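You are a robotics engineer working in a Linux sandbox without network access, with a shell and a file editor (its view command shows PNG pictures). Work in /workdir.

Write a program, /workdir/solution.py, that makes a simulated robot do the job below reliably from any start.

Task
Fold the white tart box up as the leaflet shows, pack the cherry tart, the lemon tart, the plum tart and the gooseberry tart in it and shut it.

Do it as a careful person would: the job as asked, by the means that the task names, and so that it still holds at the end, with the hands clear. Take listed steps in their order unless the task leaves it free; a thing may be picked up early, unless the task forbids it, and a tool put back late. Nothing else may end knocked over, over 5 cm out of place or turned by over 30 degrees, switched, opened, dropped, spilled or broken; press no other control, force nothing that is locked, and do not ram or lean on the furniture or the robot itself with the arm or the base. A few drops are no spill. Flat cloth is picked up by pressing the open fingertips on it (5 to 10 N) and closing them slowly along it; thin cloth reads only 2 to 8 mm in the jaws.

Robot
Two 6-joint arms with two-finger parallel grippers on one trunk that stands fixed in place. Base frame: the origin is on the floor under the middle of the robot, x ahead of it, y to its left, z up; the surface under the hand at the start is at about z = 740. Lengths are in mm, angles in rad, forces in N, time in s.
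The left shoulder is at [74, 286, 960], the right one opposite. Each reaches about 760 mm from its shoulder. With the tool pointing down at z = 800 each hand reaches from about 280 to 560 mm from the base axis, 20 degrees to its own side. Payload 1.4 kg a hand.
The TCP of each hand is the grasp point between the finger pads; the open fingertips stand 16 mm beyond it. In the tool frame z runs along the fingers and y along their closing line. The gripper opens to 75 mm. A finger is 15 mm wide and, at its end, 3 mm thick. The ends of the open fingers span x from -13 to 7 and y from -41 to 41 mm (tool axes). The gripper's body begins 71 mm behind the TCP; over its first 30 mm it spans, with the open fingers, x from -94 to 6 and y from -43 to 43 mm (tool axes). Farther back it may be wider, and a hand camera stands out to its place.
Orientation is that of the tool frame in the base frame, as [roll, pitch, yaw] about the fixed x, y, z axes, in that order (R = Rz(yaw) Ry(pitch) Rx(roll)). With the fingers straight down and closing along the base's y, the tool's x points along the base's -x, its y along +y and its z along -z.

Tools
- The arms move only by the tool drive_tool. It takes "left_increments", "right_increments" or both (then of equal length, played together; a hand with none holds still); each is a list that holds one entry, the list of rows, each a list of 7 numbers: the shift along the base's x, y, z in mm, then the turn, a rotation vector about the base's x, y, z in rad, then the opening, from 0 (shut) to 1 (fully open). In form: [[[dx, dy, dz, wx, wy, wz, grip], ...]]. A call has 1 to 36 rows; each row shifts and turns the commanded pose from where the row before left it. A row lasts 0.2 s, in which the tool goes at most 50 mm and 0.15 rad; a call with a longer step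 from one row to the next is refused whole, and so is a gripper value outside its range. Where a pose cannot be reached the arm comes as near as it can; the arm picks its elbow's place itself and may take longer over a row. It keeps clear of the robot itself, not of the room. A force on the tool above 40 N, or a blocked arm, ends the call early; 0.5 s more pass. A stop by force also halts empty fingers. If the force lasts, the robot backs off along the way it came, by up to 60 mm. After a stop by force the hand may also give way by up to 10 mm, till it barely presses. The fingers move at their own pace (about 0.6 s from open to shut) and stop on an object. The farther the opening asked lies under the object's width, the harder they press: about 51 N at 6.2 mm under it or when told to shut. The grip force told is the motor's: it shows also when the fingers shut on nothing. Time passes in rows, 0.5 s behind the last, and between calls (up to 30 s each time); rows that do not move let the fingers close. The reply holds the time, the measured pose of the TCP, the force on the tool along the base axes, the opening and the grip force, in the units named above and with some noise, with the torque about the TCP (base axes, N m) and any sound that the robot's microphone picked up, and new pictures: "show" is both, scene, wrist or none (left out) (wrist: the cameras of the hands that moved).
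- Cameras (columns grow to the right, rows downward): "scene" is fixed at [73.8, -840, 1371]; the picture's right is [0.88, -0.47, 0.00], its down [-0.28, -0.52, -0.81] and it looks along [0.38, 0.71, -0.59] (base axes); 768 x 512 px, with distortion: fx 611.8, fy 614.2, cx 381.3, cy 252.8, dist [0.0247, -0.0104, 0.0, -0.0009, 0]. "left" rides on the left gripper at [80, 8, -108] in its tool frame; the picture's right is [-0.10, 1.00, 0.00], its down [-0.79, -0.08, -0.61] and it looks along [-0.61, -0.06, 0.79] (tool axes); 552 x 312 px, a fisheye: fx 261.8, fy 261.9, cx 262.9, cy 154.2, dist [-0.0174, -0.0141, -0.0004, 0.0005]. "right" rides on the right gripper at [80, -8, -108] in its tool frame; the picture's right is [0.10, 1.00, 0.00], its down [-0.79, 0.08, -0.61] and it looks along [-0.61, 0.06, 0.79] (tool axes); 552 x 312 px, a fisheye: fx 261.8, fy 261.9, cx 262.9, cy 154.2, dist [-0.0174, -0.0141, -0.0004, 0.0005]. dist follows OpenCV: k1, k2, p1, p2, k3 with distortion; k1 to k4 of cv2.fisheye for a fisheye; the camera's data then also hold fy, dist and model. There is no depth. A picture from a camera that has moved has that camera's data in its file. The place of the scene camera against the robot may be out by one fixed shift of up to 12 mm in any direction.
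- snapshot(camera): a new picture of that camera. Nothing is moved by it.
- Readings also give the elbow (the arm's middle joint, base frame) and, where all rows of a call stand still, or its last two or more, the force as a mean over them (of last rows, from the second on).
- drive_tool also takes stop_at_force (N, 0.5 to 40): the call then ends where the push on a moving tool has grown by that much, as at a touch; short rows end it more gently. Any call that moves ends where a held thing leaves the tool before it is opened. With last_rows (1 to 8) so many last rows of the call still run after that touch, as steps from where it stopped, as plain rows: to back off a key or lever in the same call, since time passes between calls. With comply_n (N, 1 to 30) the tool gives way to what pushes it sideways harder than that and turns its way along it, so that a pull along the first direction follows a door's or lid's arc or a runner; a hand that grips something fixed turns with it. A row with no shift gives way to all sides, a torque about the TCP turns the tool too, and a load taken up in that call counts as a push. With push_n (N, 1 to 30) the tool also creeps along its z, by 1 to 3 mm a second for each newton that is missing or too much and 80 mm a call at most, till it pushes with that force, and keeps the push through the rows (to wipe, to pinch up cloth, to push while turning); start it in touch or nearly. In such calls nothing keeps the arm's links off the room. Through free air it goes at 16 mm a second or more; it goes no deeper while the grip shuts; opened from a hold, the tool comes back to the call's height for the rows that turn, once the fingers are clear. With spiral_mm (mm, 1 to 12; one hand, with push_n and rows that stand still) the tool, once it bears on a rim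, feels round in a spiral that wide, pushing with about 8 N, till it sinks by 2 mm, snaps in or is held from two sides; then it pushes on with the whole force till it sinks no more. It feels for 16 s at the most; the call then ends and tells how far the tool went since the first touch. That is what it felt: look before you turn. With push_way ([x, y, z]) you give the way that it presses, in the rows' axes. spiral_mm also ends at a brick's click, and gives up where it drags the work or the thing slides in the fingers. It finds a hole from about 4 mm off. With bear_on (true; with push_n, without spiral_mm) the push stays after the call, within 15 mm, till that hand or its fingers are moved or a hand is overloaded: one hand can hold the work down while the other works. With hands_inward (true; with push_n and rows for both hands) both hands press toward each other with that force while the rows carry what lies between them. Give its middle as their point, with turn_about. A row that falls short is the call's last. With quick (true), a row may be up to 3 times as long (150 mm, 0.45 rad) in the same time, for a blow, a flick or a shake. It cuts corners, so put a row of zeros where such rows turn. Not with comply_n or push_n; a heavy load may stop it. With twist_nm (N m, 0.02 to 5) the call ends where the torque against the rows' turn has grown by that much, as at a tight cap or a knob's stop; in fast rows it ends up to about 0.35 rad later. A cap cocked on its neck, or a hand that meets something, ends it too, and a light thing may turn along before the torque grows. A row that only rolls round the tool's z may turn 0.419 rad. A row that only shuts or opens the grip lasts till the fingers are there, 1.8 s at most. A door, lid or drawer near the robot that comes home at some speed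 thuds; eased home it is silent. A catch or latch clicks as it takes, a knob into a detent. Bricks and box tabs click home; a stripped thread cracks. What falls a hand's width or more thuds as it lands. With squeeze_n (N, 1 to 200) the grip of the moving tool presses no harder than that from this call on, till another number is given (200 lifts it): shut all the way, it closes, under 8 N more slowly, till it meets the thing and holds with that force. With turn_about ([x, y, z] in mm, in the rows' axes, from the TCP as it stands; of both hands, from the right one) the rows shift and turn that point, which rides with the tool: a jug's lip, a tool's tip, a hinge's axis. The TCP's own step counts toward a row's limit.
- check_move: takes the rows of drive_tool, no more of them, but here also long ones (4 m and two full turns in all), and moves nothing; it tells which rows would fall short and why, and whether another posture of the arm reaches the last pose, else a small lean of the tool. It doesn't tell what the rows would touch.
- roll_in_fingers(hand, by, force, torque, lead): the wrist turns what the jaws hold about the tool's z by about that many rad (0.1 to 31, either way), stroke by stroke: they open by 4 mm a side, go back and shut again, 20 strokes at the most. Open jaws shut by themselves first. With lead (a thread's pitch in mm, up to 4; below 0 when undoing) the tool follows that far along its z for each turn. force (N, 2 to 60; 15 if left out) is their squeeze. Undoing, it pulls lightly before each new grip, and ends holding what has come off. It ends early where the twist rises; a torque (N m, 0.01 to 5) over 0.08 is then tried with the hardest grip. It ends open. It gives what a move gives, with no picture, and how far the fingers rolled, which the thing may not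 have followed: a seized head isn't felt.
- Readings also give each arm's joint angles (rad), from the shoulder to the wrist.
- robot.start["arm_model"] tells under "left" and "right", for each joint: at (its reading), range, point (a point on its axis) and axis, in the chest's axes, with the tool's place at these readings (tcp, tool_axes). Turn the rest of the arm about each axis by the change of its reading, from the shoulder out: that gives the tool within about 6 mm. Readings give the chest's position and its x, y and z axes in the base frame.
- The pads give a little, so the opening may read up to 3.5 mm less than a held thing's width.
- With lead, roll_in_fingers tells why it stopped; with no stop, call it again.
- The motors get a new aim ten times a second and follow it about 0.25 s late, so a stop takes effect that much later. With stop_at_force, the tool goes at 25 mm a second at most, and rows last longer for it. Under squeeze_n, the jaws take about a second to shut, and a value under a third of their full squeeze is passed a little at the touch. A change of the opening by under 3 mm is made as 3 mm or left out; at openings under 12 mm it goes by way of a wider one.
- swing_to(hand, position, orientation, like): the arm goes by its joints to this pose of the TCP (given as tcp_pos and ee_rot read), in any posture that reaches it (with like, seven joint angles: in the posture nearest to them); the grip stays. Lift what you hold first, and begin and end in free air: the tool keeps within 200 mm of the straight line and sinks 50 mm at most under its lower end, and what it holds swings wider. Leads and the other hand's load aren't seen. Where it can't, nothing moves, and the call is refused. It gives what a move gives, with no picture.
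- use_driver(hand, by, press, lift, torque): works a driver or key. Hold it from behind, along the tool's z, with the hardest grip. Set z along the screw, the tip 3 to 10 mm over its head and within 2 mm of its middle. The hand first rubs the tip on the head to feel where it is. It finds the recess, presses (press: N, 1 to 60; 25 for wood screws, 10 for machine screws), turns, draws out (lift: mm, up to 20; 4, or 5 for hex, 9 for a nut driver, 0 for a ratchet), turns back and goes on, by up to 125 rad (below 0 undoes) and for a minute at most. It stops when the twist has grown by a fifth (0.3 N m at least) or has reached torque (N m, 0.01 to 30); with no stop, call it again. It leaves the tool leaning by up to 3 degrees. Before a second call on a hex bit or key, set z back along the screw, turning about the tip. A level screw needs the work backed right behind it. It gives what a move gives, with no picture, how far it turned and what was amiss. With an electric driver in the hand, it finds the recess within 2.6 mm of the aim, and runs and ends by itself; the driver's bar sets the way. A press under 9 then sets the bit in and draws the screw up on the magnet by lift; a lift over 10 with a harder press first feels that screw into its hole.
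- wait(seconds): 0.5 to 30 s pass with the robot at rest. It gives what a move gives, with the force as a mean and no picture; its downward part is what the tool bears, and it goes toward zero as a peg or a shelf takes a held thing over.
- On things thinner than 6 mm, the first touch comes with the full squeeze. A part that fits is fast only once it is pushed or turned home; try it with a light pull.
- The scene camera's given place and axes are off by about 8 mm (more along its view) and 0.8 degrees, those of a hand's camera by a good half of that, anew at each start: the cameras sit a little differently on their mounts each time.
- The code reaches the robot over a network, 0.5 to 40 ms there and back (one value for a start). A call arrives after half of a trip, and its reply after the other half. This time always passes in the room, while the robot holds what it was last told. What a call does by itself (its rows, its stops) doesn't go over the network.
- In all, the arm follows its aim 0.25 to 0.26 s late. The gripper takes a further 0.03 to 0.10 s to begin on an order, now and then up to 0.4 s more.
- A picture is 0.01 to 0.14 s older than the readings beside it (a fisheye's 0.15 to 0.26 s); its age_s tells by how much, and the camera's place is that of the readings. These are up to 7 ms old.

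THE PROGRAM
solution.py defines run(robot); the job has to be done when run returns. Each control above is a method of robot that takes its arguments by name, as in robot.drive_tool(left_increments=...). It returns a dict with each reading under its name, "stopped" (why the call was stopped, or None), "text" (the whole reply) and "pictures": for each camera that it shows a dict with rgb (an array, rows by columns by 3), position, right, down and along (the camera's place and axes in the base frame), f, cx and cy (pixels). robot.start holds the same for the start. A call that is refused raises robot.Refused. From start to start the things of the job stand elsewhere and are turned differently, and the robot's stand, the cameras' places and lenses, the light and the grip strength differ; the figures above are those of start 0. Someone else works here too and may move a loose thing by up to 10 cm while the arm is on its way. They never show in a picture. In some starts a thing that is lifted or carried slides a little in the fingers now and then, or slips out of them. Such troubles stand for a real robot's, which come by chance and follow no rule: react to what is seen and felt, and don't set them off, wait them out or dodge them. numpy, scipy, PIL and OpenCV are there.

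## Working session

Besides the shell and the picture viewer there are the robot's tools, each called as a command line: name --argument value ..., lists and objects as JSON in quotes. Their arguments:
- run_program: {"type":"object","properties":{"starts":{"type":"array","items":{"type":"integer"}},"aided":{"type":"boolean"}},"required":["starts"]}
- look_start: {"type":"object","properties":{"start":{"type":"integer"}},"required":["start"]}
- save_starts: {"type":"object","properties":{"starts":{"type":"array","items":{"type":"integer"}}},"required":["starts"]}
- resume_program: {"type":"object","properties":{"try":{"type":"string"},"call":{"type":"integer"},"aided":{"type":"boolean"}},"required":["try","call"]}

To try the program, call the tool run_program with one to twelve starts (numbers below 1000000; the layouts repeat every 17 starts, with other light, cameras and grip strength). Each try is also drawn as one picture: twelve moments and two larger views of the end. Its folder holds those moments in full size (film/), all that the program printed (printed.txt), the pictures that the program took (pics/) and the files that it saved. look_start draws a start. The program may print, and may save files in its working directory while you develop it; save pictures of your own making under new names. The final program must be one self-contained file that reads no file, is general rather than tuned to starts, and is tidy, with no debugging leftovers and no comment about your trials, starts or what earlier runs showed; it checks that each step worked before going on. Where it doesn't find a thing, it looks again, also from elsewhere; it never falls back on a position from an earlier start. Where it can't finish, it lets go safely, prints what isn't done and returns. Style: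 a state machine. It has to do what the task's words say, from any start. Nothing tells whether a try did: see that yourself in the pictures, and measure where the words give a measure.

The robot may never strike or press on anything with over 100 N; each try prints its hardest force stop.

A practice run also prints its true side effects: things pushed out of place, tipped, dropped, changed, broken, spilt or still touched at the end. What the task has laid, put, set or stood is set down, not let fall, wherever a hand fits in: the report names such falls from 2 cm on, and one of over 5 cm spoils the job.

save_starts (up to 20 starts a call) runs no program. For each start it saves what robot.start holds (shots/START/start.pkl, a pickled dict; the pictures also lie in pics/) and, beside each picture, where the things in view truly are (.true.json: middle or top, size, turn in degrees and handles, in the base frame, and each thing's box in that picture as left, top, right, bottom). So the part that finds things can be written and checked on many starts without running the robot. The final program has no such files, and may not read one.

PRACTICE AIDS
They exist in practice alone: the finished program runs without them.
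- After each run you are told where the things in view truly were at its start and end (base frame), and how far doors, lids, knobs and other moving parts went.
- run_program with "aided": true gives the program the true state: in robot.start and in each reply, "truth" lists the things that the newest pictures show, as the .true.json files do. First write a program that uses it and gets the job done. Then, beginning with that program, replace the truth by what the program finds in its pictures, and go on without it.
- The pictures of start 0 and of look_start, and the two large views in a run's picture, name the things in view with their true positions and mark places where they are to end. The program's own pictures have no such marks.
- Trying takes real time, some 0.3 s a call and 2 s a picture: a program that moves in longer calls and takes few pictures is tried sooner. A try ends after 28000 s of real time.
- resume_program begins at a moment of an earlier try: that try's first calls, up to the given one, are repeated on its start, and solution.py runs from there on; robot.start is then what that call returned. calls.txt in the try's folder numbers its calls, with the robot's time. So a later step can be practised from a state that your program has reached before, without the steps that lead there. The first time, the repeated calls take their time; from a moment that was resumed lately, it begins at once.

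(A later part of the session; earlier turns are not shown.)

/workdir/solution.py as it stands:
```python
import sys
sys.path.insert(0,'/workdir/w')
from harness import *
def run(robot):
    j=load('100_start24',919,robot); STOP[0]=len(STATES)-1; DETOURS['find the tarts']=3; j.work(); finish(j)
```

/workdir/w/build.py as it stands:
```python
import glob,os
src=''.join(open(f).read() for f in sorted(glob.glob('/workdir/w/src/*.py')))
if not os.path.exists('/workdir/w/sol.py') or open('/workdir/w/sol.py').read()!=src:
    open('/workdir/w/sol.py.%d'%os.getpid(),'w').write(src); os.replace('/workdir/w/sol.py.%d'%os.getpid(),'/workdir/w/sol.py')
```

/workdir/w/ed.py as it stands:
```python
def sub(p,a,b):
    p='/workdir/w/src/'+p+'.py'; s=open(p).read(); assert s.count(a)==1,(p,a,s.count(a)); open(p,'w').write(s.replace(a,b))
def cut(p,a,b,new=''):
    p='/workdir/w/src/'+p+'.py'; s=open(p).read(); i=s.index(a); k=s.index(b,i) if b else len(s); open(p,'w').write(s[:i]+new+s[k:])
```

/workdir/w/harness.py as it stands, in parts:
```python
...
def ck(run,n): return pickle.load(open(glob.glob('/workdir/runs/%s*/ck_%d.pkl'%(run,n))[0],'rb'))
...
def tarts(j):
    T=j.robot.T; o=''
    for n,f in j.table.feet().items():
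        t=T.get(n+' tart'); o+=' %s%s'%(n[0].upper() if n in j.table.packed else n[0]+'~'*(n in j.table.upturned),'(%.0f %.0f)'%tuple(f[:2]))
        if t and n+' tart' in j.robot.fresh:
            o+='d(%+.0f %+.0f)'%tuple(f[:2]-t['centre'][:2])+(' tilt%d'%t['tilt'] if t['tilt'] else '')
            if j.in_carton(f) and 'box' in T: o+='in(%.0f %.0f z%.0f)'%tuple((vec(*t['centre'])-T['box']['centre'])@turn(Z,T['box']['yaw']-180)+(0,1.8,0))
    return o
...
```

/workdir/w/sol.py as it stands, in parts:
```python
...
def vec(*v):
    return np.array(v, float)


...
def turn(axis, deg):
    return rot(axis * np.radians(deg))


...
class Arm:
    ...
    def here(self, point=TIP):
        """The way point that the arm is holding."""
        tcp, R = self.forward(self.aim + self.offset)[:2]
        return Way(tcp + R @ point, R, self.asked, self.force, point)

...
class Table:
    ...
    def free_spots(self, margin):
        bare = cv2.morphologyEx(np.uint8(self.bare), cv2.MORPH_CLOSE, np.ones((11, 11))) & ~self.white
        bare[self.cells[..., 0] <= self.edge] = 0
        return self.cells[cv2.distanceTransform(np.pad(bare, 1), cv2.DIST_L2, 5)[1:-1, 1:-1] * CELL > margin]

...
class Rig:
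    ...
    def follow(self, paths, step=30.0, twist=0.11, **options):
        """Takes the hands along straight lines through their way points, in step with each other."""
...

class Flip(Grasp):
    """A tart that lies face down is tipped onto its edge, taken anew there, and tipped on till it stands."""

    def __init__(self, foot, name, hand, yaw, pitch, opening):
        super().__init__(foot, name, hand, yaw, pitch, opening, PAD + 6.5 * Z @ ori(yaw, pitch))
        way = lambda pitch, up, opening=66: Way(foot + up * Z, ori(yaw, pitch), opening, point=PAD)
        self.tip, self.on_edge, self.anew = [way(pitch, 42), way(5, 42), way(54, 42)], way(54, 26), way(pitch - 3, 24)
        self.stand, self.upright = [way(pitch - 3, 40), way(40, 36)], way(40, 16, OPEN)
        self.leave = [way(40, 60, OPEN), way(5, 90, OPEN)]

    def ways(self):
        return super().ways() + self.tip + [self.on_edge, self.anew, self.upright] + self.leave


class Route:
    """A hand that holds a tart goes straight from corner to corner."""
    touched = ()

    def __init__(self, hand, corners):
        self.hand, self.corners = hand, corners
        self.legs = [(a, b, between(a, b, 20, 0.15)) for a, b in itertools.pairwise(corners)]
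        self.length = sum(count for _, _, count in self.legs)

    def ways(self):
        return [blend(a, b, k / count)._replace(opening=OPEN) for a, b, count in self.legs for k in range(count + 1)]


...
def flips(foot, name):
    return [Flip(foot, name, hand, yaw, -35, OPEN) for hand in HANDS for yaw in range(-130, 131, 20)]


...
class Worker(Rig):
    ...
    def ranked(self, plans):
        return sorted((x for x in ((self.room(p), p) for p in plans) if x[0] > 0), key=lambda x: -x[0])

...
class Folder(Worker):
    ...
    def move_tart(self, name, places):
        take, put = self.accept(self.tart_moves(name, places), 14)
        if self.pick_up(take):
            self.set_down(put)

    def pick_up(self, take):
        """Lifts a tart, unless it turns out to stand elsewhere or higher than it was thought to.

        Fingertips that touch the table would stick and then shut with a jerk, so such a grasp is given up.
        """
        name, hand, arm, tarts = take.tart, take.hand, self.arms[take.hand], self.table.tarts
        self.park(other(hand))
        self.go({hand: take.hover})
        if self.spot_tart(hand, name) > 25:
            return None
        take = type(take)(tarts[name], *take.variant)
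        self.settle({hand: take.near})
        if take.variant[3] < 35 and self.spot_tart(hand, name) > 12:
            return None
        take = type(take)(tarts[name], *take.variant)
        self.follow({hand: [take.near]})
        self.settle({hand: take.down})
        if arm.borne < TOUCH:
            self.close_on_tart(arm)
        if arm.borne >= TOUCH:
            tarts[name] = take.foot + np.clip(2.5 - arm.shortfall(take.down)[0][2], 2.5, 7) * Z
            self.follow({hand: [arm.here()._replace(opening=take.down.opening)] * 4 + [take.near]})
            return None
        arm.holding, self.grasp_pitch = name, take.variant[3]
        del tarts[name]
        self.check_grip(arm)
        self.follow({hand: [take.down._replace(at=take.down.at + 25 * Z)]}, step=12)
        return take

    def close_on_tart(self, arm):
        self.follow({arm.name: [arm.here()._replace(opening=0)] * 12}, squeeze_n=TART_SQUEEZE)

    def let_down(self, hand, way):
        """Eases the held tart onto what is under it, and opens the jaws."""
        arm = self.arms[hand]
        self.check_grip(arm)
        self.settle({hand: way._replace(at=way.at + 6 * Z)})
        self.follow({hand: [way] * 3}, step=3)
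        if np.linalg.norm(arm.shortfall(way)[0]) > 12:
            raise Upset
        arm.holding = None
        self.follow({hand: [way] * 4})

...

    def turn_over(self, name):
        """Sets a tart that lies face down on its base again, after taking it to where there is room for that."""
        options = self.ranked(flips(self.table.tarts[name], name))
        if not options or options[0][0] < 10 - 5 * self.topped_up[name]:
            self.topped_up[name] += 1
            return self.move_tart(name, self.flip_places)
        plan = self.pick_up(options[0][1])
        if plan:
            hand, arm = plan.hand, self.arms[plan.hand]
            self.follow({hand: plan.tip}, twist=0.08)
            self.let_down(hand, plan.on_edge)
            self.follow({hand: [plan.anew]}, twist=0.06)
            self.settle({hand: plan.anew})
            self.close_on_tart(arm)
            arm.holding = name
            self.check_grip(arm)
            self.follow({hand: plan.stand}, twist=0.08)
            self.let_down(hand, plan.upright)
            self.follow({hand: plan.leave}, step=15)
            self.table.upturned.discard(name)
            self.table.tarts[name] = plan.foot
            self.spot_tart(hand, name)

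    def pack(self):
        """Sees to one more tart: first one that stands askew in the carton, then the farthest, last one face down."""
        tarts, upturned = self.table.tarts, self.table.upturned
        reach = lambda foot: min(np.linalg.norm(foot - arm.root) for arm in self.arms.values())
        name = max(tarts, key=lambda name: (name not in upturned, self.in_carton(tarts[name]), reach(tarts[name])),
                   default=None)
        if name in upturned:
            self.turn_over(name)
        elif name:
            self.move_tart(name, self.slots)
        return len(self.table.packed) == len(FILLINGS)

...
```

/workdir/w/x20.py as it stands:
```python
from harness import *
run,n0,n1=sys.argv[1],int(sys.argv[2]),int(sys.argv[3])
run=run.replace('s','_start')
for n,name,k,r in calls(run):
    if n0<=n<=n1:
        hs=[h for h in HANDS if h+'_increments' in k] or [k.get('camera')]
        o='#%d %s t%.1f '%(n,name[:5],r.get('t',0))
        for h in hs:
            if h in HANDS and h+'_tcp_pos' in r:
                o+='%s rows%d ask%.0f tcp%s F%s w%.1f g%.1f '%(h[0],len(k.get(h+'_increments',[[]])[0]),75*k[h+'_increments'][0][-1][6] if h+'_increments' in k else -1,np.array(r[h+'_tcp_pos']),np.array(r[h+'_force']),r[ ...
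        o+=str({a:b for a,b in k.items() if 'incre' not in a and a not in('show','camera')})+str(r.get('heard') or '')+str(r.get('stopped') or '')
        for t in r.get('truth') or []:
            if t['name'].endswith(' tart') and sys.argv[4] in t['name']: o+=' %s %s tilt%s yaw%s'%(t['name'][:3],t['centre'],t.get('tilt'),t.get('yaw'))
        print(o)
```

```bash
cd /workdir/w; export OMP_NUM_THREADS=1 OPENBLAS_NUM_THREADS=1; cut -c1-200 ../runs/101_start24/log.txt; python x20.py 101s24 919 1000 plum | cut -c1-200
```

```text
#919 t1877 pack the tarts
    #923 spot_tart  p~(366 -456)d(-14 -6) tilt180 C(359 -49)d(+4 -4)in(-36 -40 z12) L(429 16)d(+4 -4)in(32 27 z12) G(363 14)d(+5 -4)in(-35 23 z12)
    #928 spot_tart  p~(365 -450)d(-15 +0) tilt180 C(359 -49)d(+4 -4)in(-36 -40 z12) L(429 16)d(+4 -4)in(32 27 z12) G(363 14)d(+5 -4)in(-35 23 z12)
    UPSET in check_grip < turn_over < pack < advance
#952 t1929 find the tarts
    #959 l q0.71 (392 -6 y-2) d(+4 -4 -0.7) fr=90/88 ri=83/83 in=96/100 ba=44/44 li=14/13 fl=?/54 NS=89/90 NFE=?/93 NBE=90/91 NW=?/85 FS=89/89 FFE=?/90 FBE=86/86 FW=85/86
    #959 count_packed  C(359 -49)d(+4 -4)in(-36 -40 z12) L(429 14)d(+4 -6)in(32 27 z12) G(363 14)d(+5 -4)in(-35 23 z12)
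    #984 find_tarts  p(382 -420)d(-8 -12) C(359 -49)d(+4 -4)in(-36 -40 z12) L(429 14)d(+4 -6)in(32 27 z12) G(363 14)d(+5 -4)in(-35 23 z12)
#984 t1969 pack the tarts
    room 17 (plum,right,-20,5,75) (plum,right,132,5,64)
    #988 spot_tart  p(388 -418)d(-4 -10) C(359 -49)d(+4 -4)in(-36 -40 z12) L(429 14)d(+4 -6)in(32 27 z12) G(363 14)d(+5 -4)in(-35 23 z12)
    #990 spot_tart  p(384 -416)d(-8 -8) C(359 -49)d(+4 -4)in(-36 -40 z12) L(429 14)d(+4 -6)in(32 27 z12) G(363 14)d(+5 -4)in(-35 23 z12)
    carry (6 -406 49) (175 -250 49) (175 -90 49) (166 -94 118)
    #999 r q0.61 (392 -6 y-2) d(+4 -3 -0.7)
    grip [-3.  0.  0.] w43.6
    #1018 l q0.69 (392 -6 y-2) d(+4 -3 -0.7)
    #1018 count_packed  C(358 -48)d(+3 -3)in(-36 -40 z12) L(429 15)d(+4 -5)in(32 27 z12) P(427 -47)d(+2 -4)in(34 -36 z12) G(363 15)d(+5 -3)in(-35 23 z12)
END #1027 t2038 (392 -6 y-2) d(+4 -3 -0.7) fr=90/88 ri=83/83 in=96/100 ba=?/44 li=?/13 fl=54/54 NS=89/90 NFE=?/93 NBE=90/91 NW=85/86 FS=89/89 FFE=?/89 FBE=86/86 FW=85/86
#919 start t1877.3 {} plu [380.0, -450.0, 750.0] tilt180 yaw-159.0
#920 drive t1878.1 r rows1 ask75 tcp[ 354.8 -442.1  851.5] F[-0.6  0.3  0.2] w74.6 g0.1 {} plu [380.0, -450.0, 750.0] tilt180 yaw-159.0
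#921 drive t1883.7 r rows25 ask75 tcp[ 370.4 -489.4  852.8] F[-0.8  1.5  0.3] w74.6 g0.0 {} plu [380.0, -450.0, 750.0] tilt180 yaw-159.0
#922 drive t1884.6 r rows2 ask75 tcp[ 370.5 -489.6  852.4] F[-0.5  1.4 -0.5] w74.6 g0.1 {'squeeze_n': 200} plu [380.0, -450.0, 750.0] tilt180 yaw-159.0
#923 snaps t0.0 {} plu [380.0, -450.0, 750.0] tilt180 yaw-159.0
#924 drive t1885.9 r rows3 ask75 tcp[ 367.6 -454.3  798.4] F[-1.   0.7  0.8] w74.6 g0.1 {} plu [380.0, -450.0, 750.0] tilt180 yaw-159.0
#925 drive t1886.6 r rows1 ask75 tcp[ 366.2 -453.1  796.6] F[ 0.6 -0.5 -0.2] w74.6 g0.0 {} plu [380.0, -450.0, 750.0] tilt180 yaw-159.0
#926 drive t1887.4 r rows1 ask75 tcp[ 368.3 -454.7  797.7] F[ 0.2 -0.4 -1.1] w74.6 g0.1 {} plu [380.0, -450.0, 750.0] tilt180 yaw-159.0
#927 drive t1888.1 r rows1 ask75 tcp[ 367.9 -453.5  798.5] F[-0.1 -0.3 -1. ] w74.6 g0.1 {} plu [380.0, -450.0, 750.0] tilt180 yaw-159.0
#928 snaps t0.0 {} plu [380.0, -450.0, 750.0] tilt180 yaw-159.0
#929 drive t1889.0 r rows1 ask75 tcp[ 367.6 -447.3  799.3] F[ 0.2 -0.7 -0.8] w74.6 g0.2 {} plu [380.0, -450.0, 750.0] tilt180 yaw-159.0
#930 drive t1889.9 r rows2 ask75 tcp[ 366.3 -446.1  764.2] F[-1.3  2.1  0.5] w74.6 g0.2 {} plu [380.0, -450.0, 750.0] tilt180 yaw-159.0
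#931 drive t1890.7 r rows1 ask75 tcp[ 366.6 -447.5  762. ] F[-0.1  0.3  0.3] w74.6 g0.0 {} plu [380.0, -450.0, 750.0] tilt180 yaw-159.0
#932 drive t1893.6 r rows12 ask0 tcp[ 366.7 -446.   762.4] F[ 0.2 -1.7  0.2] w46.2 g1.9 {'squeeze_n': 3} plu [372.0, -447.0, 750.0] tilt180 yaw-159.0
#933 drive t1894.8 r rows3 ask0 tcp[ 364.7 -444.2  785.9] F[ 1.4 -1.2 -0.9] w46.2 g1.5 {} plu [370.0, -445.0, 774.0] tilt179 yaw-160.0
#934 drive t1899.6 r rows21 ask0 tcp[ 365.1 -432.   778.1] F[-2.  -0.6  0.2] w46.2 g1.8 {} plu [368.0, -445.0, 781.0] tilt91 yaw160.0
#935 drive t1900.3 r rows1 ask0 tcp[ 366.2 -431.9  767.5] F[-0.6  0.3  0.8] w46.2 g2.0 {} plu [370.0, -445.0, 771.0] tilt91 yaw160.0
#936 drive t1901.0 r rows1 ask0 tcp[ 366.2 -433.6  767.8] F[-0.5  0.3 -0.8] w46.2 g2.2 {} plu [370.0, -446.0, 771.0] tilt90 yaw159.0
#937 drive t1901.8 r rows1 ask0 tcp[ 364.7 -435.1  767.7] F[ 1.1  0.2 -0.5] w46.2 g1.9 {} plu [368.0, -446.0, 771.0] tilt90 yaw160.0
#938 drive t1902.5 r rows1 ask0 tcp[ 367.5 -434.   770.4] F[-0.2  0.  -0.8] w46.2 g2.2 {} plu [370.0, -447.0, 774.0] tilt90 yaw159.0
#939 drive t1904.0 r rows5 ask0 tcp[ 368.  -433.6  763.8] F[ 0.2 -0.5  0. ] w46.2 g1.7 {} plu [371.0, -446.0, 768.0] tilt90 yaw159.0
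#940 drive t1905.6 r rows4 ask66 tcp[ 367.9 -433.6  763.8] F[0.6 0.6 0.2] w66.2 g0.1 {} plu [391.0, -408.0, 750.0] tilt0 yaw123.0
#941 drive t1911.6 r rows27 ask66 tcp[ 366.3 -448.6  775.8] F[-0.5  0.2  0.7] w66.2 g0.1 {} plu [391.0, -408.0, 750.0] tilt0 yaw123.0
#942 drive t1912.4 r rows1 ask66 tcp[ 366.3 -448.6  775.7] F[-0.2  0.5 -0.7] w66.2 g0.1 {} plu [391.0, -408.0, 750.0] tilt0 yaw123.0
#943 drive t1913.1 r rows1 ask66 tcp[ 366.3 -447.9  772. ] F[-0.7  0.5  0. ] w66.2 g0.0 {} plu [391.0, -408.0, 750.0] tilt0 yaw123.0
#944 drive t1917.3 r rows12 ask0 tcp[ 365.5 -446.3  771.8] F[0.6 0.7 0.7] w0.9 g0.1 {'squeeze_n': 3} plu [391.0, -408.0, 750.0] tilt0 yaw123.0
#945 drive t1918.8 r rows5 ask0 tcp[ 364.7 -446.1  772.3] F[ 1.4 -0.5 -0.1] w0.9 g0.1 {} plu [391.0, -408.0, 750.0] tilt0 yaw123.0
#946 drive t1920.4 r rows5 ask0 tcp[ 364.8 -446.2  772.4] F[0.  0.1 0.5] w0.9 g0.2 {} plu [391.0, -408.0, 750.0] tilt0 yaw123.0
#947 drive t1921.9 r rows5 ask0 tcp[ 364.8 -446.2  772.4] F[-0.7 -0.1 -0.3] w0.9 g0.0 {} plu [391.0, -408.0, 750.0] tilt0 yaw123.0
#948 drive t1923.5 r rows5 ask0 tcp[ 364.8 -446.3  772.5] F[-1.1  0.2  0.3] w0.9 g0.0 {} plu [391.0, -408.0, 750.0] tilt0 yaw123.0
#949 drive t1925.0 r rows5 ask0 tcp[ 364.9 -446.3  772.5] F[ 0.1  0.4 -0.6] w0.9 g0.1 {} plu [391.0, -408.0, 750.0] tilt0 yaw123.0
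#950 drive t1926.7 r rows4 ask75 tcp[ 364.9 -446.9  772.6] F[-0.4  1.2 -0.5] w75.0 g0.0 {} plu [391.0, -408.0, 750.0] tilt0 yaw123.0
#951 drive t1928.1 l rows4 ask75 tcp[278.7 397.4 977. ] F[0.1 0.5 0.1] w75.0 g0.1 r rows4 ask75 tcp[ 364.9 -447.   772.6] F[-0.1  0.9  0.4] w75.0 g0.0 {} plu [391.0, -408.0, 750.0] tilt0 yaw123.0
#952 drive t1929.4 l rows4 ask75 tcp[278.7 397.4 977. ] F[ 0.2 -0.1 -0.7] w75.0 g0.0 r rows4 ask75 tcp[ 367.6 -447.3  863.2] F[ 0.2  0.7 -0.9] w75.0 g0.1 {} plu [391.0, -408.0, 750.0] tilt0 yaw123.0
#953 drive t1930.1 r rows1 ask75 tcp[ 367.6 -447.3  863.2] F[ 0.3 -0.5 -0.4] w75.0 g0.0 {} plu [391.0, -408.0, 750.0] tilt0 yaw123.0
#954 drive t1934.9 r rows21 ask75 tcp[ 293.2 -398.4  976.1] F[-0.5  0.1  0.1] w75.0 g0.1 {} plu [391.0, -408.0, 750.0] tilt0 yaw123.0
#955 drive t1935.8 r rows2 ask75 tcp[ 293.1 -398.3  976.1] F[ 1.2 -0.2  0.3] w75.0 g0.1 {'squeeze_n': 200} plu [391.0, -408.0, 750.0] tilt0 yaw123.0
#956 drive t1936.5 l rows1 ask75 tcp[278.7 397.4 977. ] F[0.2 0.7 0.9] w75.0 g0.0 {} plu [391.0, -408.0, 750.0] tilt0 yaw123.0
#957 drive t1943.3 l rows31 ask75 tcp[404.5  31.4 895.1] F[-0.7  0.8 -0.2] w75.0 g0.0 {} plu [391.0, -408.0, 750.0] tilt0 yaw123.0
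#958 drive t1944.2 l rows2 ask75 tcp[404.2  30.9 895. ] F[-1.6  0.6 -0.3] w75.0 g0.0 {'squeeze_n': 200} plu [391.0, -408.0, 750.0] tilt0 yaw123.0
#959 snaps t0.0 {} plu [391.0, -408.0, 750.0] tilt0 yaw123.0
#960 drive t1945.2 l rows1 ask75 tcp[404.2  30.9 895. ] F[-1.6  1.6 -0.8] w75.0 g0.1 r rows1 ask75 tcp[ 292.8 -398.   975.8] F[ 1.2 -0.8 -0.2] w75.0 g0.1 {} plu [391.0, -408.0, 750.0] tilt0 yaw123.0
#961 drive t1949.1 l rows16 ask75 tcp[344.9 246.9 959.8] F[0.8 0.4 0.5] w75.0 g0.1 r rows16 ask75 tcp[ 351.5 -239.  1052.9] F[-0.5  0.1 -0.7] w75.0 g0.1 {} plu [391.0, -408.0, 750.0] tilt0 yaw123.0
#962 drive t1950.0 l rows2 ask75 tcp[344.8 247.  959.8] F[ 0.5 -0.5 -1.2] w75.0 g0.1 r rows2 ask75 tcp[ 351.6 -238.9 1052.9] F[-0.6  0.2 -0.7] w75.0 g0.2 {'squeeze_n': 200} plu [391.0, -408.0, 750.0] 
#963 snaps t0.0 {} plu [391.0, -408.0, 750.0] tilt0 yaw123.0
#964 snaps t0.0 {} plu [391.0, -408.0, 750.0] tilt0 yaw123.0
#965 drive t1951.2 l rows1 ask75 tcp[344.8 247.  959.8] F[1.  0.6 0. ] w75.0 g0.0 r rows1 ask75 tcp[ 351.6 -238.8 1053. ] F[-0.5 -0.3  0.5] w75.0 g0.0 {} plu [391.0, -408.0, 750.0] tilt0 yaw123.0
#966 drive t1953.5 l rows9 ask75 tcp[257.6 341.9 959.4] F[1.9 0.1 1.1] w75.0 g0.1 r rows9 ask75 tcp[ 271.7 -339.   951.7] F[-0.6  0.8  0.7] w75.0 g0.1 {} plu [391.0, -408.0, 750.0] tilt0 yaw123.0
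#967 drive t1954.5 l rows2 ask75 tcp[257.5 341.9 959.4] F[0.6 0.4 0.3] w75.0 g0.0 r rows2 ask75 tcp[ 271.6 -339.2  951.5] F[-0.5  0.2 -0.5] w75.0 g0.1 {'squeeze_n': 200} plu [391.0, -408.0, 750.0] til
#968 snaps t0.0 {} plu [391.0, -408.0, 750.0] tilt0 yaw123.0
#969 snaps t0.0 {} plu [391.0, -408.0, 750.0] tilt0 yaw123.0
#970 drive t1955.6 l rows1 ask75 tcp[257.5 342.  959.3] F[ 1.  -0.7  0.6] w75.0 g0.0 r rows1 ask75 tcp[ 271.6 -339.2  951.5] F[0.  0.7 0.4] w75.0 g0.0 {} plu [391.0, -408.0, 750.0] tilt0 yaw123.0
#971 drive t1958.4 l rows11 ask75 tcp[436.1 425.8 953.2] F[-1.  -0.3 -0.8] w75.0 g0.1 r rows11 ask75 tcp[ 451.6 -422.2  953.1] F[-0.1  0.1  0.5] w75.0 g0.3 {} plu [391.0, -408.0, 750.0] tilt0 yaw123.0
#972 drive t1959.3 l rows2 ask75 tcp[436.3 426.  953.3] F[-1.  -0.6 -1.3] w75.0 g0.0 r rows2 ask75 tcp[ 451.7 -422.3  953.1] F[-0.6  0.4 -1.2] w75.0 g0.1 {'squeeze_n': 200} plu [391.0, -408.0, 750.0] 
#973 snaps t0.0 {} plu [391.0, -408.0, 750.0] tilt0 yaw123.0
#974 snaps t0.0 {} plu [391.0, -408.0, 750.0] tilt0 yaw123.0
#975 drive t1960.5 l rows1 ask75 tcp[436.3 426.1 953.3] F[-0.5  0.  -0.6] w75.0 g0.0 r rows1 ask75 tcp[ 451.8 -422.3  953.2] F[-1.7  1.5 -0.1] w75.0 g0.1 {} plu [391.0, -408.0, 750.0] tilt0 yaw123.0
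#976 drive t1963.3 l rows11 ask75 tcp[391.4 279.4 956.1] F[-2.   0.1 -1.1] w75.0 g0.0 r rows11 ask75 tcp[ 402.8 -269.6 1053.8] F[ 0.8 -0.1 -0.6] w75.0 g0.1 {} plu [391.0, -408.0, 750.0] tilt0 yaw123.0
#977 drive t1964.2 l rows2 ask75 tcp[391.2 279.4 956.4] F[-2.7 -0.1 -0.9] w75.0 g0.0 r rows2 ask75 tcp[ 402.7 -269.6 1054.1] F[ 0.3 -0.2  0.4] w75.0 g0.0 {'squeeze_n': 200} plu [391.0, -408.0, 750.0] 
#978 snaps t0.0 {} plu [391.0, -408.0, 750.0] tilt0 yaw123.0
#979 snaps t0.0 {} plu [391.0, -408.0, 750.0] tilt0 yaw123.0
#980 drive t1965.4 l rows1 ask75 tcp[391.3 279.3 956.4] F[-1.1 -0.1 -0.4] w75.0 g0.1 r rows1 ask75 tcp[ 402.7 -269.6 1054.1] F[ 1.  -1.1  0.4] w75.0 g0.0 {} plu [391.0, -408.0, 750.0] tilt0 yaw123.0
#981 drive t1967.9 l rows10 ask75 tcp[343.6 460.2 956.3] F[-0.2 -1.  -0.5] w75.0 g0.1 r rows10 ask75 tcp[ 360.  -460.1  952.1] F[-0.1  0.1 -0.6] w75.0 g0.0 {} plu [391.0, -408.0, 750.0] tilt0 yaw123.0
#982 drive t1968.9 l rows2 ask75 tcp[343.6 460.3 956.2] F[-1.6 -0.9 -0.5] w75.0 g0.1 r rows2 ask75 tcp[ 359.9 -460.3  952.1] F[-0.8  0.1 -0.1] w75.0 g0.1 {'squeeze_n': 200} plu [391.0, -408.0, 750.0] 
#983 snaps t0.0 {} plu [391.0, -408.0, 750.0] tilt0 yaw123.0
#984 snaps t0.0 {} plu [391.0, -408.0, 750.0] tilt0 yaw123.0
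#985 drive t1970.1 r rows1 ask75 tcp[ 359.8 -460.3  952. ] F[ 0.   0.2 -0.5] w75.0 g0.1 {} plu [391.0, -408.0, 750.0] tilt0 yaw123.0
#986 drive t1973.0 r rows12 ask75 tcp[ 380.7 -413.5  856.9] F[ 0.6 -0.3  0.5] w75.0 g0.0 {} plu [391.0, -408.0, 750.0] tilt0 yaw123.0
#987 drive t1973.9 r rows2 ask75 tcp[ 380.7 -413.5  856.9] F[ 1.8 -0.3 -0.1] w75.0 g0.0 {'squeeze_n': 200} plu [391.0, -408.0, 750.0] tilt0 yaw123.0
#988 snaps t0.0 {} plu [391.0, -408.0, 750.0] tilt0 yaw123.0
#989 drive t1975.2 r rows3 ask75 tcp[ 388.9 -414.   793.1] F[ 0.3 -0.2  1.2] w75.0 g0.1 {} plu [391.0, -408.0, 750.0] tilt0 yaw123.0
#990 snaps t0.0 {} plu [391.0, -408.0, 750.0] tilt0 yaw123.0
#991 drive t1976.1 r rows1 ask75 tcp[ 383.7 -411.6  791. ] F[ 1.2 -0.7 -0.1] w75.0 g0.0 {} plu [391.0, -408.0, 750.0] tilt0 yaw123.0
#992 drive t1977.0 r rows2 ask75 tcp[ 383.8 -411.   757.1] F[-0.4  0.2  1.5] w75.0 g0.0 {} plu [391.0, -408.0, 750.0] tilt0 yaw123.0
#993 drive t1977.9 r rows1 ask75 tcp[ 383.9 -412.7  757.4] F[ 0.5 -0.2 -0.5] w75.0 g0.0 {} plu [391.0, -408.0, 750.0] tilt0 yaw123.0
#994 drive t1981.4 r rows12 ask0 tcp[ 384.  -412.7  757.4] F[1.  1.3 1.2] w43.6 g4.8 {'squeeze_n': 3} plu [390.0, -411.0, 750.0] tilt0 yaw124.0
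#995 drive t1982.5 r rows3 ask0 tcp[ 383.5 -412.3  780.5] F[-0.2  0.9 -1.4] w43.6 g4.2 {} plu [389.0, -410.0, 773.0] tilt1 yaw124.0
#996 drive t1991.1 r rows36 ask0 tcp[443.5 -48.6 874. ] F[ 1.3  0.6 -0.8] w43.6 g4.8 {} plu [439.0, -53.0, 865.0] tilt1 yaw-90.0
#997 drive t1991.8 r rows1 ask0 tcp[432.3 -43.2 876.4] F[ 1.1  1.3 -0.5] w43.6 g4.7 {} plu [428.0, -48.0, 867.0] tilt1 yaw-84.0
#998 drive t1992.8 r rows2 ask0 tcp[432.2 -43.1 876.2] F[0.8 0.5 0.6] w43.6 g4.4 {'squeeze_n': 3} plu [427.0, -48.0, 867.0] tilt1 yaw-84.0
#999 snaps t0.0 {} plu [427.0, -48.0, 867.0] tilt1 yaw-84.0
#1000 drive t1993.8 r rows1 ask0 tcp[429.2 -39.4 878.3] F[ 0.1 -0.2 -0.6] w43.6 g4.7 {} plu [425.0, -45.0, 869.0] tilt1 yaw-84.0
```

View /workdir/runs/101_start24/film.png

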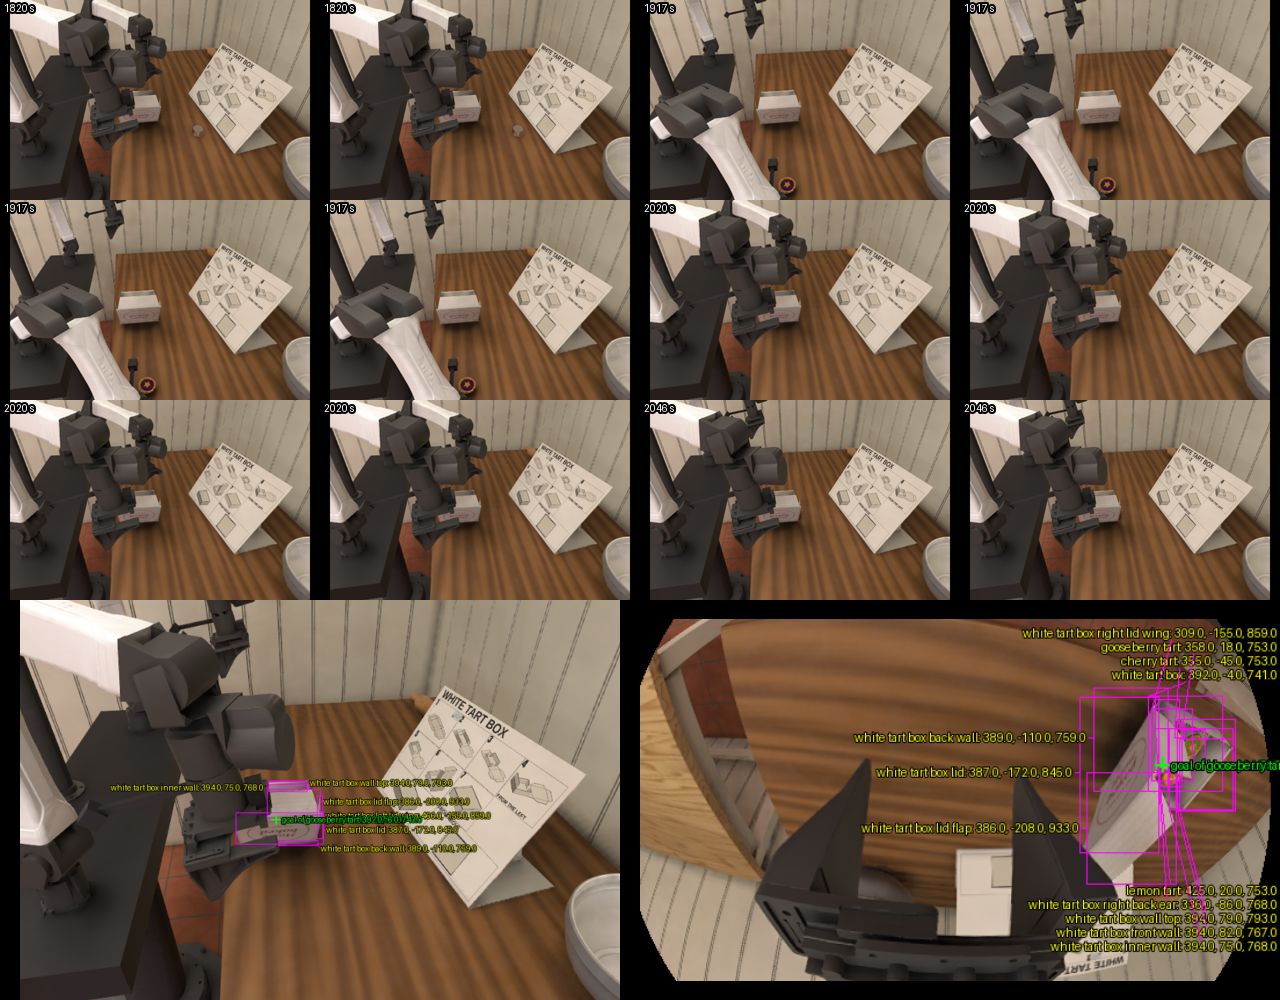

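```bash
cd /workdir/w; export OMP_NUM_THREADS=1 OPENBLAS_NUM_THREADS=1; python - <<'E'
from ed import *
cut('d_plan','class Flip(Grasp):','class Route:','''class Flip(Grasp):
    """A tart that lies face down is turned onto its edge, from where it tips onto its base under the hand."""

    def __init__(self, foot, name, hand, yaw, pitch, opening):
        super().__init__(foot, name, hand, yaw, pitch, opening, PAD + 6.5 * Z @ ori(yaw, pitch))
        way = lambda pitch, up: Way(foot + up * Z, ori(yaw, pitch), 66, point=PAD)
        self.tip, self.on_edge, self.leave = [way(pitch, 42), way(5, 42), way(54, 42)], way(54, 26), way(54, 80)
        self.landing = foot - 42 * turn(Z, yaw) @ X

    def ways(self):
        return super().ways() + self.tip + [self.on_edge, self.leave]


''')
cut('f_steps','    def turn_over(self, name):','    def pack(self):','''    def turn_over(self, name):
        """Sets a tart that lies face down on its base again, after taking it to where there is room for that."""
        free = self.table.free_spots(38)
        options = self.ranked(plan for plan in flips(self.table.tarts[name], name)
                              if cdist([plan.landing], free).min() < 2 * CELL)
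        if not options or options[0][0] < 10 - 5 * self.topped_up[name]:
            self.topped_up[name] += 1
            return self.move_tart(name, self.flip_places)
        plan = self.pick_up(options[0][1])
        if plan:
            self.follow({plan.hand: plan.tip}, twist=0.08)
            self.let_down(plan.hand, plan.on_edge)
            self.follow({plan.hand: [plan.on_edge] * 5 + [plan.leave]}, step=15)

''')
sub('f_steps','''        if arm.borne < TOUCH:
            self.close_on_tart(arm)
''','''        if arm.borne < TOUCH:
            self.follow({hand: [arm.here()._replace(opening=0)] * 12}, squeeze_n=TART_SQUEEZE)
''')
cut('f_steps','    def close_on_tart(self, arm):','    def let_down','')
E
cat x25.py; cat dry2.py | head -60
```

```text
from harness import *
j=ck('098_start24',796); j.robot=None; j.table.tarts={}
for x in range(240,660,40):
    o='%d '%x
    for y in range(-560,561,70):
        r=j.ranked(flips(vec(x,y,TABLE),'plum')); o+='%11s'%('%.0f%s%d'%(r[0][0],r[0][1].hand[0],r[0][1].variant[2]) if r else '.')
    print(o)
r=j.ranked(flips(vec(622,-195,TABLE),'plum')); print(r)
import sys; sys.path.insert(0,'/workdir/w')
from harness import *
import json
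os.chdir('/tmp')
class Fake:
    Refused=Exception
    def __init__(s,n):
        s.start=pickle.load(open(f'/workdir/shots/{n}/start.pkl','rb')); s.start['truth']=json.load(open(f'/workdir/shots/{n}/pics/000_scene.true.json'))['things']; s.start.update(stopped=None,text='')
        s.arms={h:Arm(h,s.start) for h in HANDS}; s.r=dict(s.start); s.worst={}; s.rows=0; s.calls=0
    def adopt(s,job):
        for h in HANDS: s.arms[h].command=job.arms[h].command
    def snapshot(s,camera): return {k:s.start[k] for k in ('pictures','truth')}
    def check_move(s,**k): return dict(s.r,text='fine')
    def wait(s,**k): return s.r
    def drive_tool(s,**k):
        s.calls+=1; s.r=dict(s.r); n=max(len(v[0]) for kk,v in k.items() if kk.endswith('increments')); s.rows+=n; assert n<=36
        for i in range(n):
            for h,a in s.arms.items():
                if h+'_increments' in k:
                    r=np.array(k[h+'_increments'][0][i]); assert np.linalg.norm(r[:3])<=50 and np.linalg.norm(r[3:6])<=0.15,r
                    a.command=a.command[0]+r[:3],rot(r[3:6])@a.command[1]; a.opening=max(2.3,75*r[6])
                a.q,spare=a.inverse(*a.command); m=min((a.q-a.limits[:,0]).min(),(a.limits[:,1]-a.q).min())
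                if spare<0 or m<0: s.flag('reach '+h,min(spare,m*200))
            H=[a.hull(a.q,a.opening) for a in s.arms.values()]; g=(np.linalg.norm(H[0][:,None]-H[1],axis=2)-HULL_RADIUS-HULL_RADIUS[:,None]).min()
            if g<8: s.flag('gap',g)
        for h,a in s.arms.items():
            q=np.zeros(7); q[JOINTS]=a.q; s.r.update({h+'_joint angles':q,h+'_tcp_pos':a.command[0],h+'_ee_rot':Rotation.from_matrix(a.command[1]).as_euler('xyz'),h+'_opening':a.opening})
        if s.worst: print('  !call',s.calls,{k:round(v) for k,v in s.worst.items()},[a.command[0].round().tolist() for a in s.arms.values()]); s.worst={}
        return s.r
    def flag(s,k,v): s.worst[k]=min(s.worst.get(k,99),v)
def things(j):
    T={}
    for c in ('scene','left','right'):
        for t in json.load(open(f'/workdir/shots/{j.robot.robot.k}/pics/000_{c}.true.json'))['things']: T[t['name']]=t
    b=T['white tart box']; j.box.R=turn(Z,b['yaw']-180); j.box.origin=vec(*b['centre'][:2],740)-j.box.R[:,1]*1.8; j.carton_seen=True
    j.table.tarts={n:vec(*T[n+' tart']['centre'][:2],740) for n in FILLINGS}; c=j.table.cells
    j.table.edge=float(os.environ.get('EDGE',{10:312,11:320}.get(j.robot.robot.k,176))); j.table.bare[:]=(c[...,0]>min(b['centre'][0]-150,220))&(np.abs(c[...,1])<600)
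    j.table.white[:]=(c[...,0]>b['centre'][0]+200)&(np.abs(c[...,1]-b['centre'][1]+70)<200); j.table.bare&=~j.table.white
    under=(cdist(c.reshape(-1,3),j.box.marks()).min(1)<30).reshape(c.shape[:2]); j.table.bare&=~under
def look(j,hand,view=None):
    for n,(a,d) in (j.box.guesses or [{}])[0].items(): j.box.expect(n,a,d)
    for n in j.box.ranges:
        if j.box[n]>60 and n!='inner' and 'ear' not in n: j.box.expect(n,86 if 'wing' in n else 77 if 'side' in n else 58,1)
    if j.stage==len(STATES)-1 and j.tries['shut the lid']>1: j.box.expect('lid',92,1); j.box.expect('back',88,1); j.box.expect('flap',90,1)
    j.box.ranges,j.box.guesses={},[]
def count(j,h,v):
    for n,f in list(j.table.tarts.items()):
        if j.in_carton(f): j.table.packed[n]=(j.table.tarts.pop(n)-j.box.origin)@j.box.R
_ft=Worker.find_tarts
def ft(j,chart=False):
    for x,y,yaw,pitch in TABLE_LOOKOUTS: j.go({h:j.lookout(h,x,y*a.side,yaw,pitch) for h,a in j.arms.items()})
Worker.survey=lambda j,*a:things(j); Worker.look=look; Worker.find_tarts=ft; Worker.spot_tart=lambda *a:0; Worker.count_packed=count; Rig.view=lambda *a:None
Tracker.see_carton=lambda *a:True; Folder.grip_point=lambda *a:GRIP; Folder.check_grip=lambda *a:None; Arm.correct=lambda s:0
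_f=Fake.__init__
def init(s,n): _f(s,n); s.k=n
Fake.__init__=init; Fake.Refused=KeyboardInterrupt
if __name__=='__main__':
    for n in sys.argv[1:] or [14]:
        f=Fake(int(n)); t=time.time(); j=fresh(f); j.work()
        print(n,'dry done',f.calls,'calls',f.rows,'rows %.0f s'%(time.time()-t))
```

```bash
cd /workdir/w; export OMP_NUM_THREADS=1 OPENBLAS_NUM_THREADS=1; (timeout 500 python dry2.py 8 > /tmp/d8.txt 2>&1 &) ; timeout 500 python dry2.py 11 > /tmp/d11.txt 2>&1; sleep 5; grep -hE '!call|NO PLAN|UPSET|Stopped|Error|dry done|NO ROUTE' /tmp/d8.txt /tmp/d11.txt; python - <<'E'
from harness import *
j=ck('100_start24',919); j.robot=None
free=j.table.free_spots(38)
for foot in (j.table.tarts['plum'],vec(370,440,740)):
    j.table.tarts['plum']=foot
    o=j.ranked(p for p in flips(foot,'plum') if cdist([p.landing],free).min()<12); print([(round(r),p.variant[1:3],p.landing) for r,p in o])
E
cp -r src src_old6; cp sol.py ../solution.py; wc ../solution.py
```

```text
11 dry done 653 calls 4900 rows 16 s
[(23, ('right', -110), array([ 391.9, -425. ,  740. ])), (23, ('right', 50), array([ 350.5, -496.7,  740. ])), (3, ('right', -90), array([ 377.5, -422.5,  740. ]))]
[(23, ('left', -50), array([343. , 472.2, 740. ])), (17, ('left', 110), array([384.4, 400.5, 740. ])), (16, ('left', 90), array([370., 398., 740.]))]
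  2322  14410 114033 ../solution.py
```

```bash
sleep 10; grep -hE '!call|NO PLAN|UPSET|Stopped|Error|dry done|NO ROUTE' /tmp/d8.txt
```

```text
8 dry done 691 calls 4990 rows 25 s
```

run_program --starts '[101,102]' --aided false

```text
start 101: the program ran to its end; ended at 1725 s after 854 calls; force stops 0; side effects: none; picture: runs/102_start101/film.png
truly, at the start (base frame, mm): white tart box middle [396.0, 222.0, 741.0], turned 165.0 degrees; cherry tart middle [537.0, 492.0, 750.0], turned 75.0 degrees; white tart box inside top [395.0, 220.0, 743.0], turned 165.0 degrees; lemon tart middle [290.0, 438.0, 750.0], turned 157.0 degrees; plum tart middle [393.0, -265.0, 750.0], turned 60.0 degrees; gooseberry tart middle [598.0, -164.0, 750.0], turned -82.0 degrees; white tart box right front ear middle [322.0, 359.0, 741.0], turned to -0.0 degrees (shut 90.0, open 0.0); white tart box front wall middle [425.0, 330.0, 741.0], turned to -0.0 degrees (shut 90.0, open 0.0); white tart box wall top middle [433.0, 358.0, 741.0], turned to -0.0 degrees (shut 90.0, open 0.0); white tart box inner wall middle [440.0, 386.0, 741.0], turned to -0.0 degrees (shut 90.0, open 0.0); white tart box right side middle [292.0, 250.0, 741.0], turned to -0.0 degrees (shut 90.0, open 0.0); white tart box left front ear middle [529.0, 302.0, 741.0], turned to -0.0 degrees (shut 90.0, open 0.0); white tart box left side middle [499.0, 194.0, 741.0], turned to -0.0 degrees (shut 90.0, open 0.0); white tart box right back ear middle [263.0, 143.0, 741.0], turned to 0.0 degrees (shut 90.0, open 0.0); white tart box back wall middle [366.0, 114.0, 741.0], turned to -0.0 degrees (shut 90.0, open 0.0); white tart box left back ear middle [469.0, 86.0, 741.0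], turned to 0.0 degrees (shut 90.0, open 0.0)
truly, at the end (base frame, mm): white tart box middle [384.0, 12.0, 741.0], turned -175.0 degrees; white tart box wall top middle [376.0, 96.0, 793.0], turned to 80.3 degrees (shut 90.0, open 0.0); white tart box right back ear middle [338.0, -75.0, 767.0], turned to 89.4 degrees (shut 90.0, open 0.0); white tart box right front ear middle [324.0, 91.0, 767.0], turned to 89.6 degrees (shut 90.0, open 0.0); white tart box front wall middle [376.0, 99.0, 767.0], turned to 89.5 degrees (shut 90.0, open 0.0); white tart box lid flap middle [377.0, 87.0, 776.0], turned to 88.4 degrees (shut 90.0, open 0.0); white tart box inner wall middle [377.0, 92.0, 768.0], turned to 98.8 degrees (shut 90.0, open 0.0); white tart box back wall middle [391.0, -75.0, 767.0], turned to 87.4 degrees (shut 90.0, open 0.0); white tart box right lid wing middle [306.0, 2.0, 775.0], turned to 87.8 degrees (shut 90.0, open 0.0); white tart box lid middle [384.0, 5.0, 795.0], turned to 91.0 degrees (shut 90.0, open 0.0); white tart box right side middle [302.0, 5.0, 767.0], turned to 89.1 degrees (shut 90.0, open 0.0)
truly, parts that move: white tart box right front ear turns from 90 (shut) to 0 (open) degrees: -0 at the start, -0 to 152.1 on the way, 89.6 at the end; white tart box front wall turns from 90 (shut) to 0 (open) degrees: -0 at the start, -0 to 91.1 on the way, 89.5 at the end; white tart box wall top turns from 90 (shut) to 0 (open) degrees: -0 at the start, -1.1 to 82.1 on the way, 80.3 at the end; white tart box inner wall turns from 90 (shut) to 0 (open) degrees: -0 at the start, -0 to 134.8 on the way, 98.8 at the end; white tart box right side turns from 90 (shut) to 0 (open) degrees: -0 at the start, -0 to 132.3 on the way, 89.1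 at the end; white tart box left front ear turns from 90 (shut) to 0 (open) degrees: -0 at the start, -0.5 to 151.6 on the way, 89.6 at the end; white tart box left side turns from 90 (shut) to 0 (open) degrees: -0 at the start, -0 to 134.4 on the way, 89.1 at the end; white tart box right back ear turns from 90 (shut) to 0 (open) degrees: 0 at the start, -0.4 to 151.3 on the way, 89.4 at the end
The box is folded, packed and shut.

start 102: the program ran to its end; ended at 1756 s after 812 calls; force stops 0; side effects: none; picture: runs/102_start102/film.png
truly, at the start (base frame, mm): white tart box middle [400.0, -35.0, 741.0], turned 166.0 degrees; cherry tart middle [277.0, 249.0, 750.0], turned 91.0 degrees; white tart box inside top [400.0, -37.0, 743.0], turned 166.0 degrees; lemon tart middle [389.0, 315.0, 750.0], turned 48.0 degrees; plum tart middle [322.0, -435.0, 750.0], turned 148.0 degrees; gooseberry tart middle [442.0, -520.0, 750.0], turned 14.0 degrees; white tart box right side middle [296.0, -10.0, 741.0], turned to -0.0 degrees (shut 90.0, open 0.0); white tart box right front ear middle [322.0, 99.0, 741.0], turned to -0.0 degrees (shut 90.0, open 0.0); white tart box front wall middle [426.0, 74.0, 741.0], turned to -0.0 degrees (shut 90.0, open 0.0); white tart box wall top middle [433.0, 102.0, 741.0], turned to -0.0 degrees (shut 90.0, open 0.0); white tart box right back ear middle [270.0, -119.0, 741.0], turned to 0.0 degrees (shut 90.0, open 0.0); white tart box lid middle [349.0, -248.0, 741.0], turned to 0.0 degrees (shut 90.0, open 0.0); white tart box inner wall middle [440.0, 130.0, 741.0], turned to -0.0 degrees (shut 90.0, open 0.0); white tart box right lid wing middle [254.0, -229.0, 741.0], turned to 0.0 degrees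 (shut 90.0, open 0.0); white tart box back wall middle [374.0, -144.0, 741.0], turned to -0.0 degrees (shut 90.0, open 0.0); white tart box lid flap middle [325.0, -348.0, 741.0], turned to 0.0 degrees (shut 90.0, open 0.0)
truly, at the end (base frame, mm): white tart box middle [395.0, -17.0, 741.0], turned -176.0 degrees; white tart box right back ear middle [347.0, -104.0, 767.0], turned to 89.6 degrees (shut 90.0, open 0.0); white tart box wall top middle [389.0, 67.0, 793.0], turned to 81.9 degrees (shut 90.0, open 0.0); white tart box front wall middle [388.0, 70.0, 767.0], turned to 89.5 degrees (shut 90.0, open 0.0); white tart box back wall middle [401.0, -104.0, 767.0], turned to 87.5 degrees (shut 90.0, open 0.0); white tart box inner wall middle [389.0, 63.0, 768.0], turned to 97.2 degrees (shut 90.0, open 0.0); white tart box lid flap middle [389.0, 59.0, 771.0], turned to 87.1 degrees (shut 90.0, open 0.0); white tart box right lid wing middle [317.0, -26.0, 772.0], turned to 87.9 degrees (shut 90.0, open 0.0); white tart box right side middle [313.0, -22.0, 767.0], turned to 89.3 degrees (shut 90.0, open 0.0); white tart box lid middle [395.0, -24.0, 792.0], turned to 92.6 degrees (shut 90.0, open 0.0)
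truly, parts that move: white tart box right side turns from 90 (shut) to 0 (open) degrees: -0 at the start, -0 to 131.1 on the way, 89.3 at the end; white tart box right front ear turns from 90 (shut) to 0 (open) degrees: -0 at the start, -0 to 152 on the way, 89.6 at the end; white tart box front wall turns from 90 (shut) to 0 (open) degrees: -0 at the start, -0.3 to 90.9 on the way, 89.5 at the end; white tart box wall top turns from 90 (shut) to 0 (open) degrees: -0 at the start, -0.1 to 83.6 on the way, 81.9 at the end; white tart box right back ear turns from 90 (shut) to 0 (open) degrees: 0 at the start, 0 to 151.9 on the way, 89.6 at the end; white tart box lid turns from 90 (shut) to 0 (open) degrees: 0 at the start, -4.3 to 92.6 on the way, 92.6 at the end; white tart box inner wall turns from 90 (shut) to 0 (open) degrees: -0 at the start, -0 to 139.2 on the way, 97.2 at the end; white tart box right lid wing turns from 90 (shut) to 0 (open) degrees: 0 at the start, 0 to 148.6 on the way, 87.9 at the end
The box is folded, packed and shut.
```

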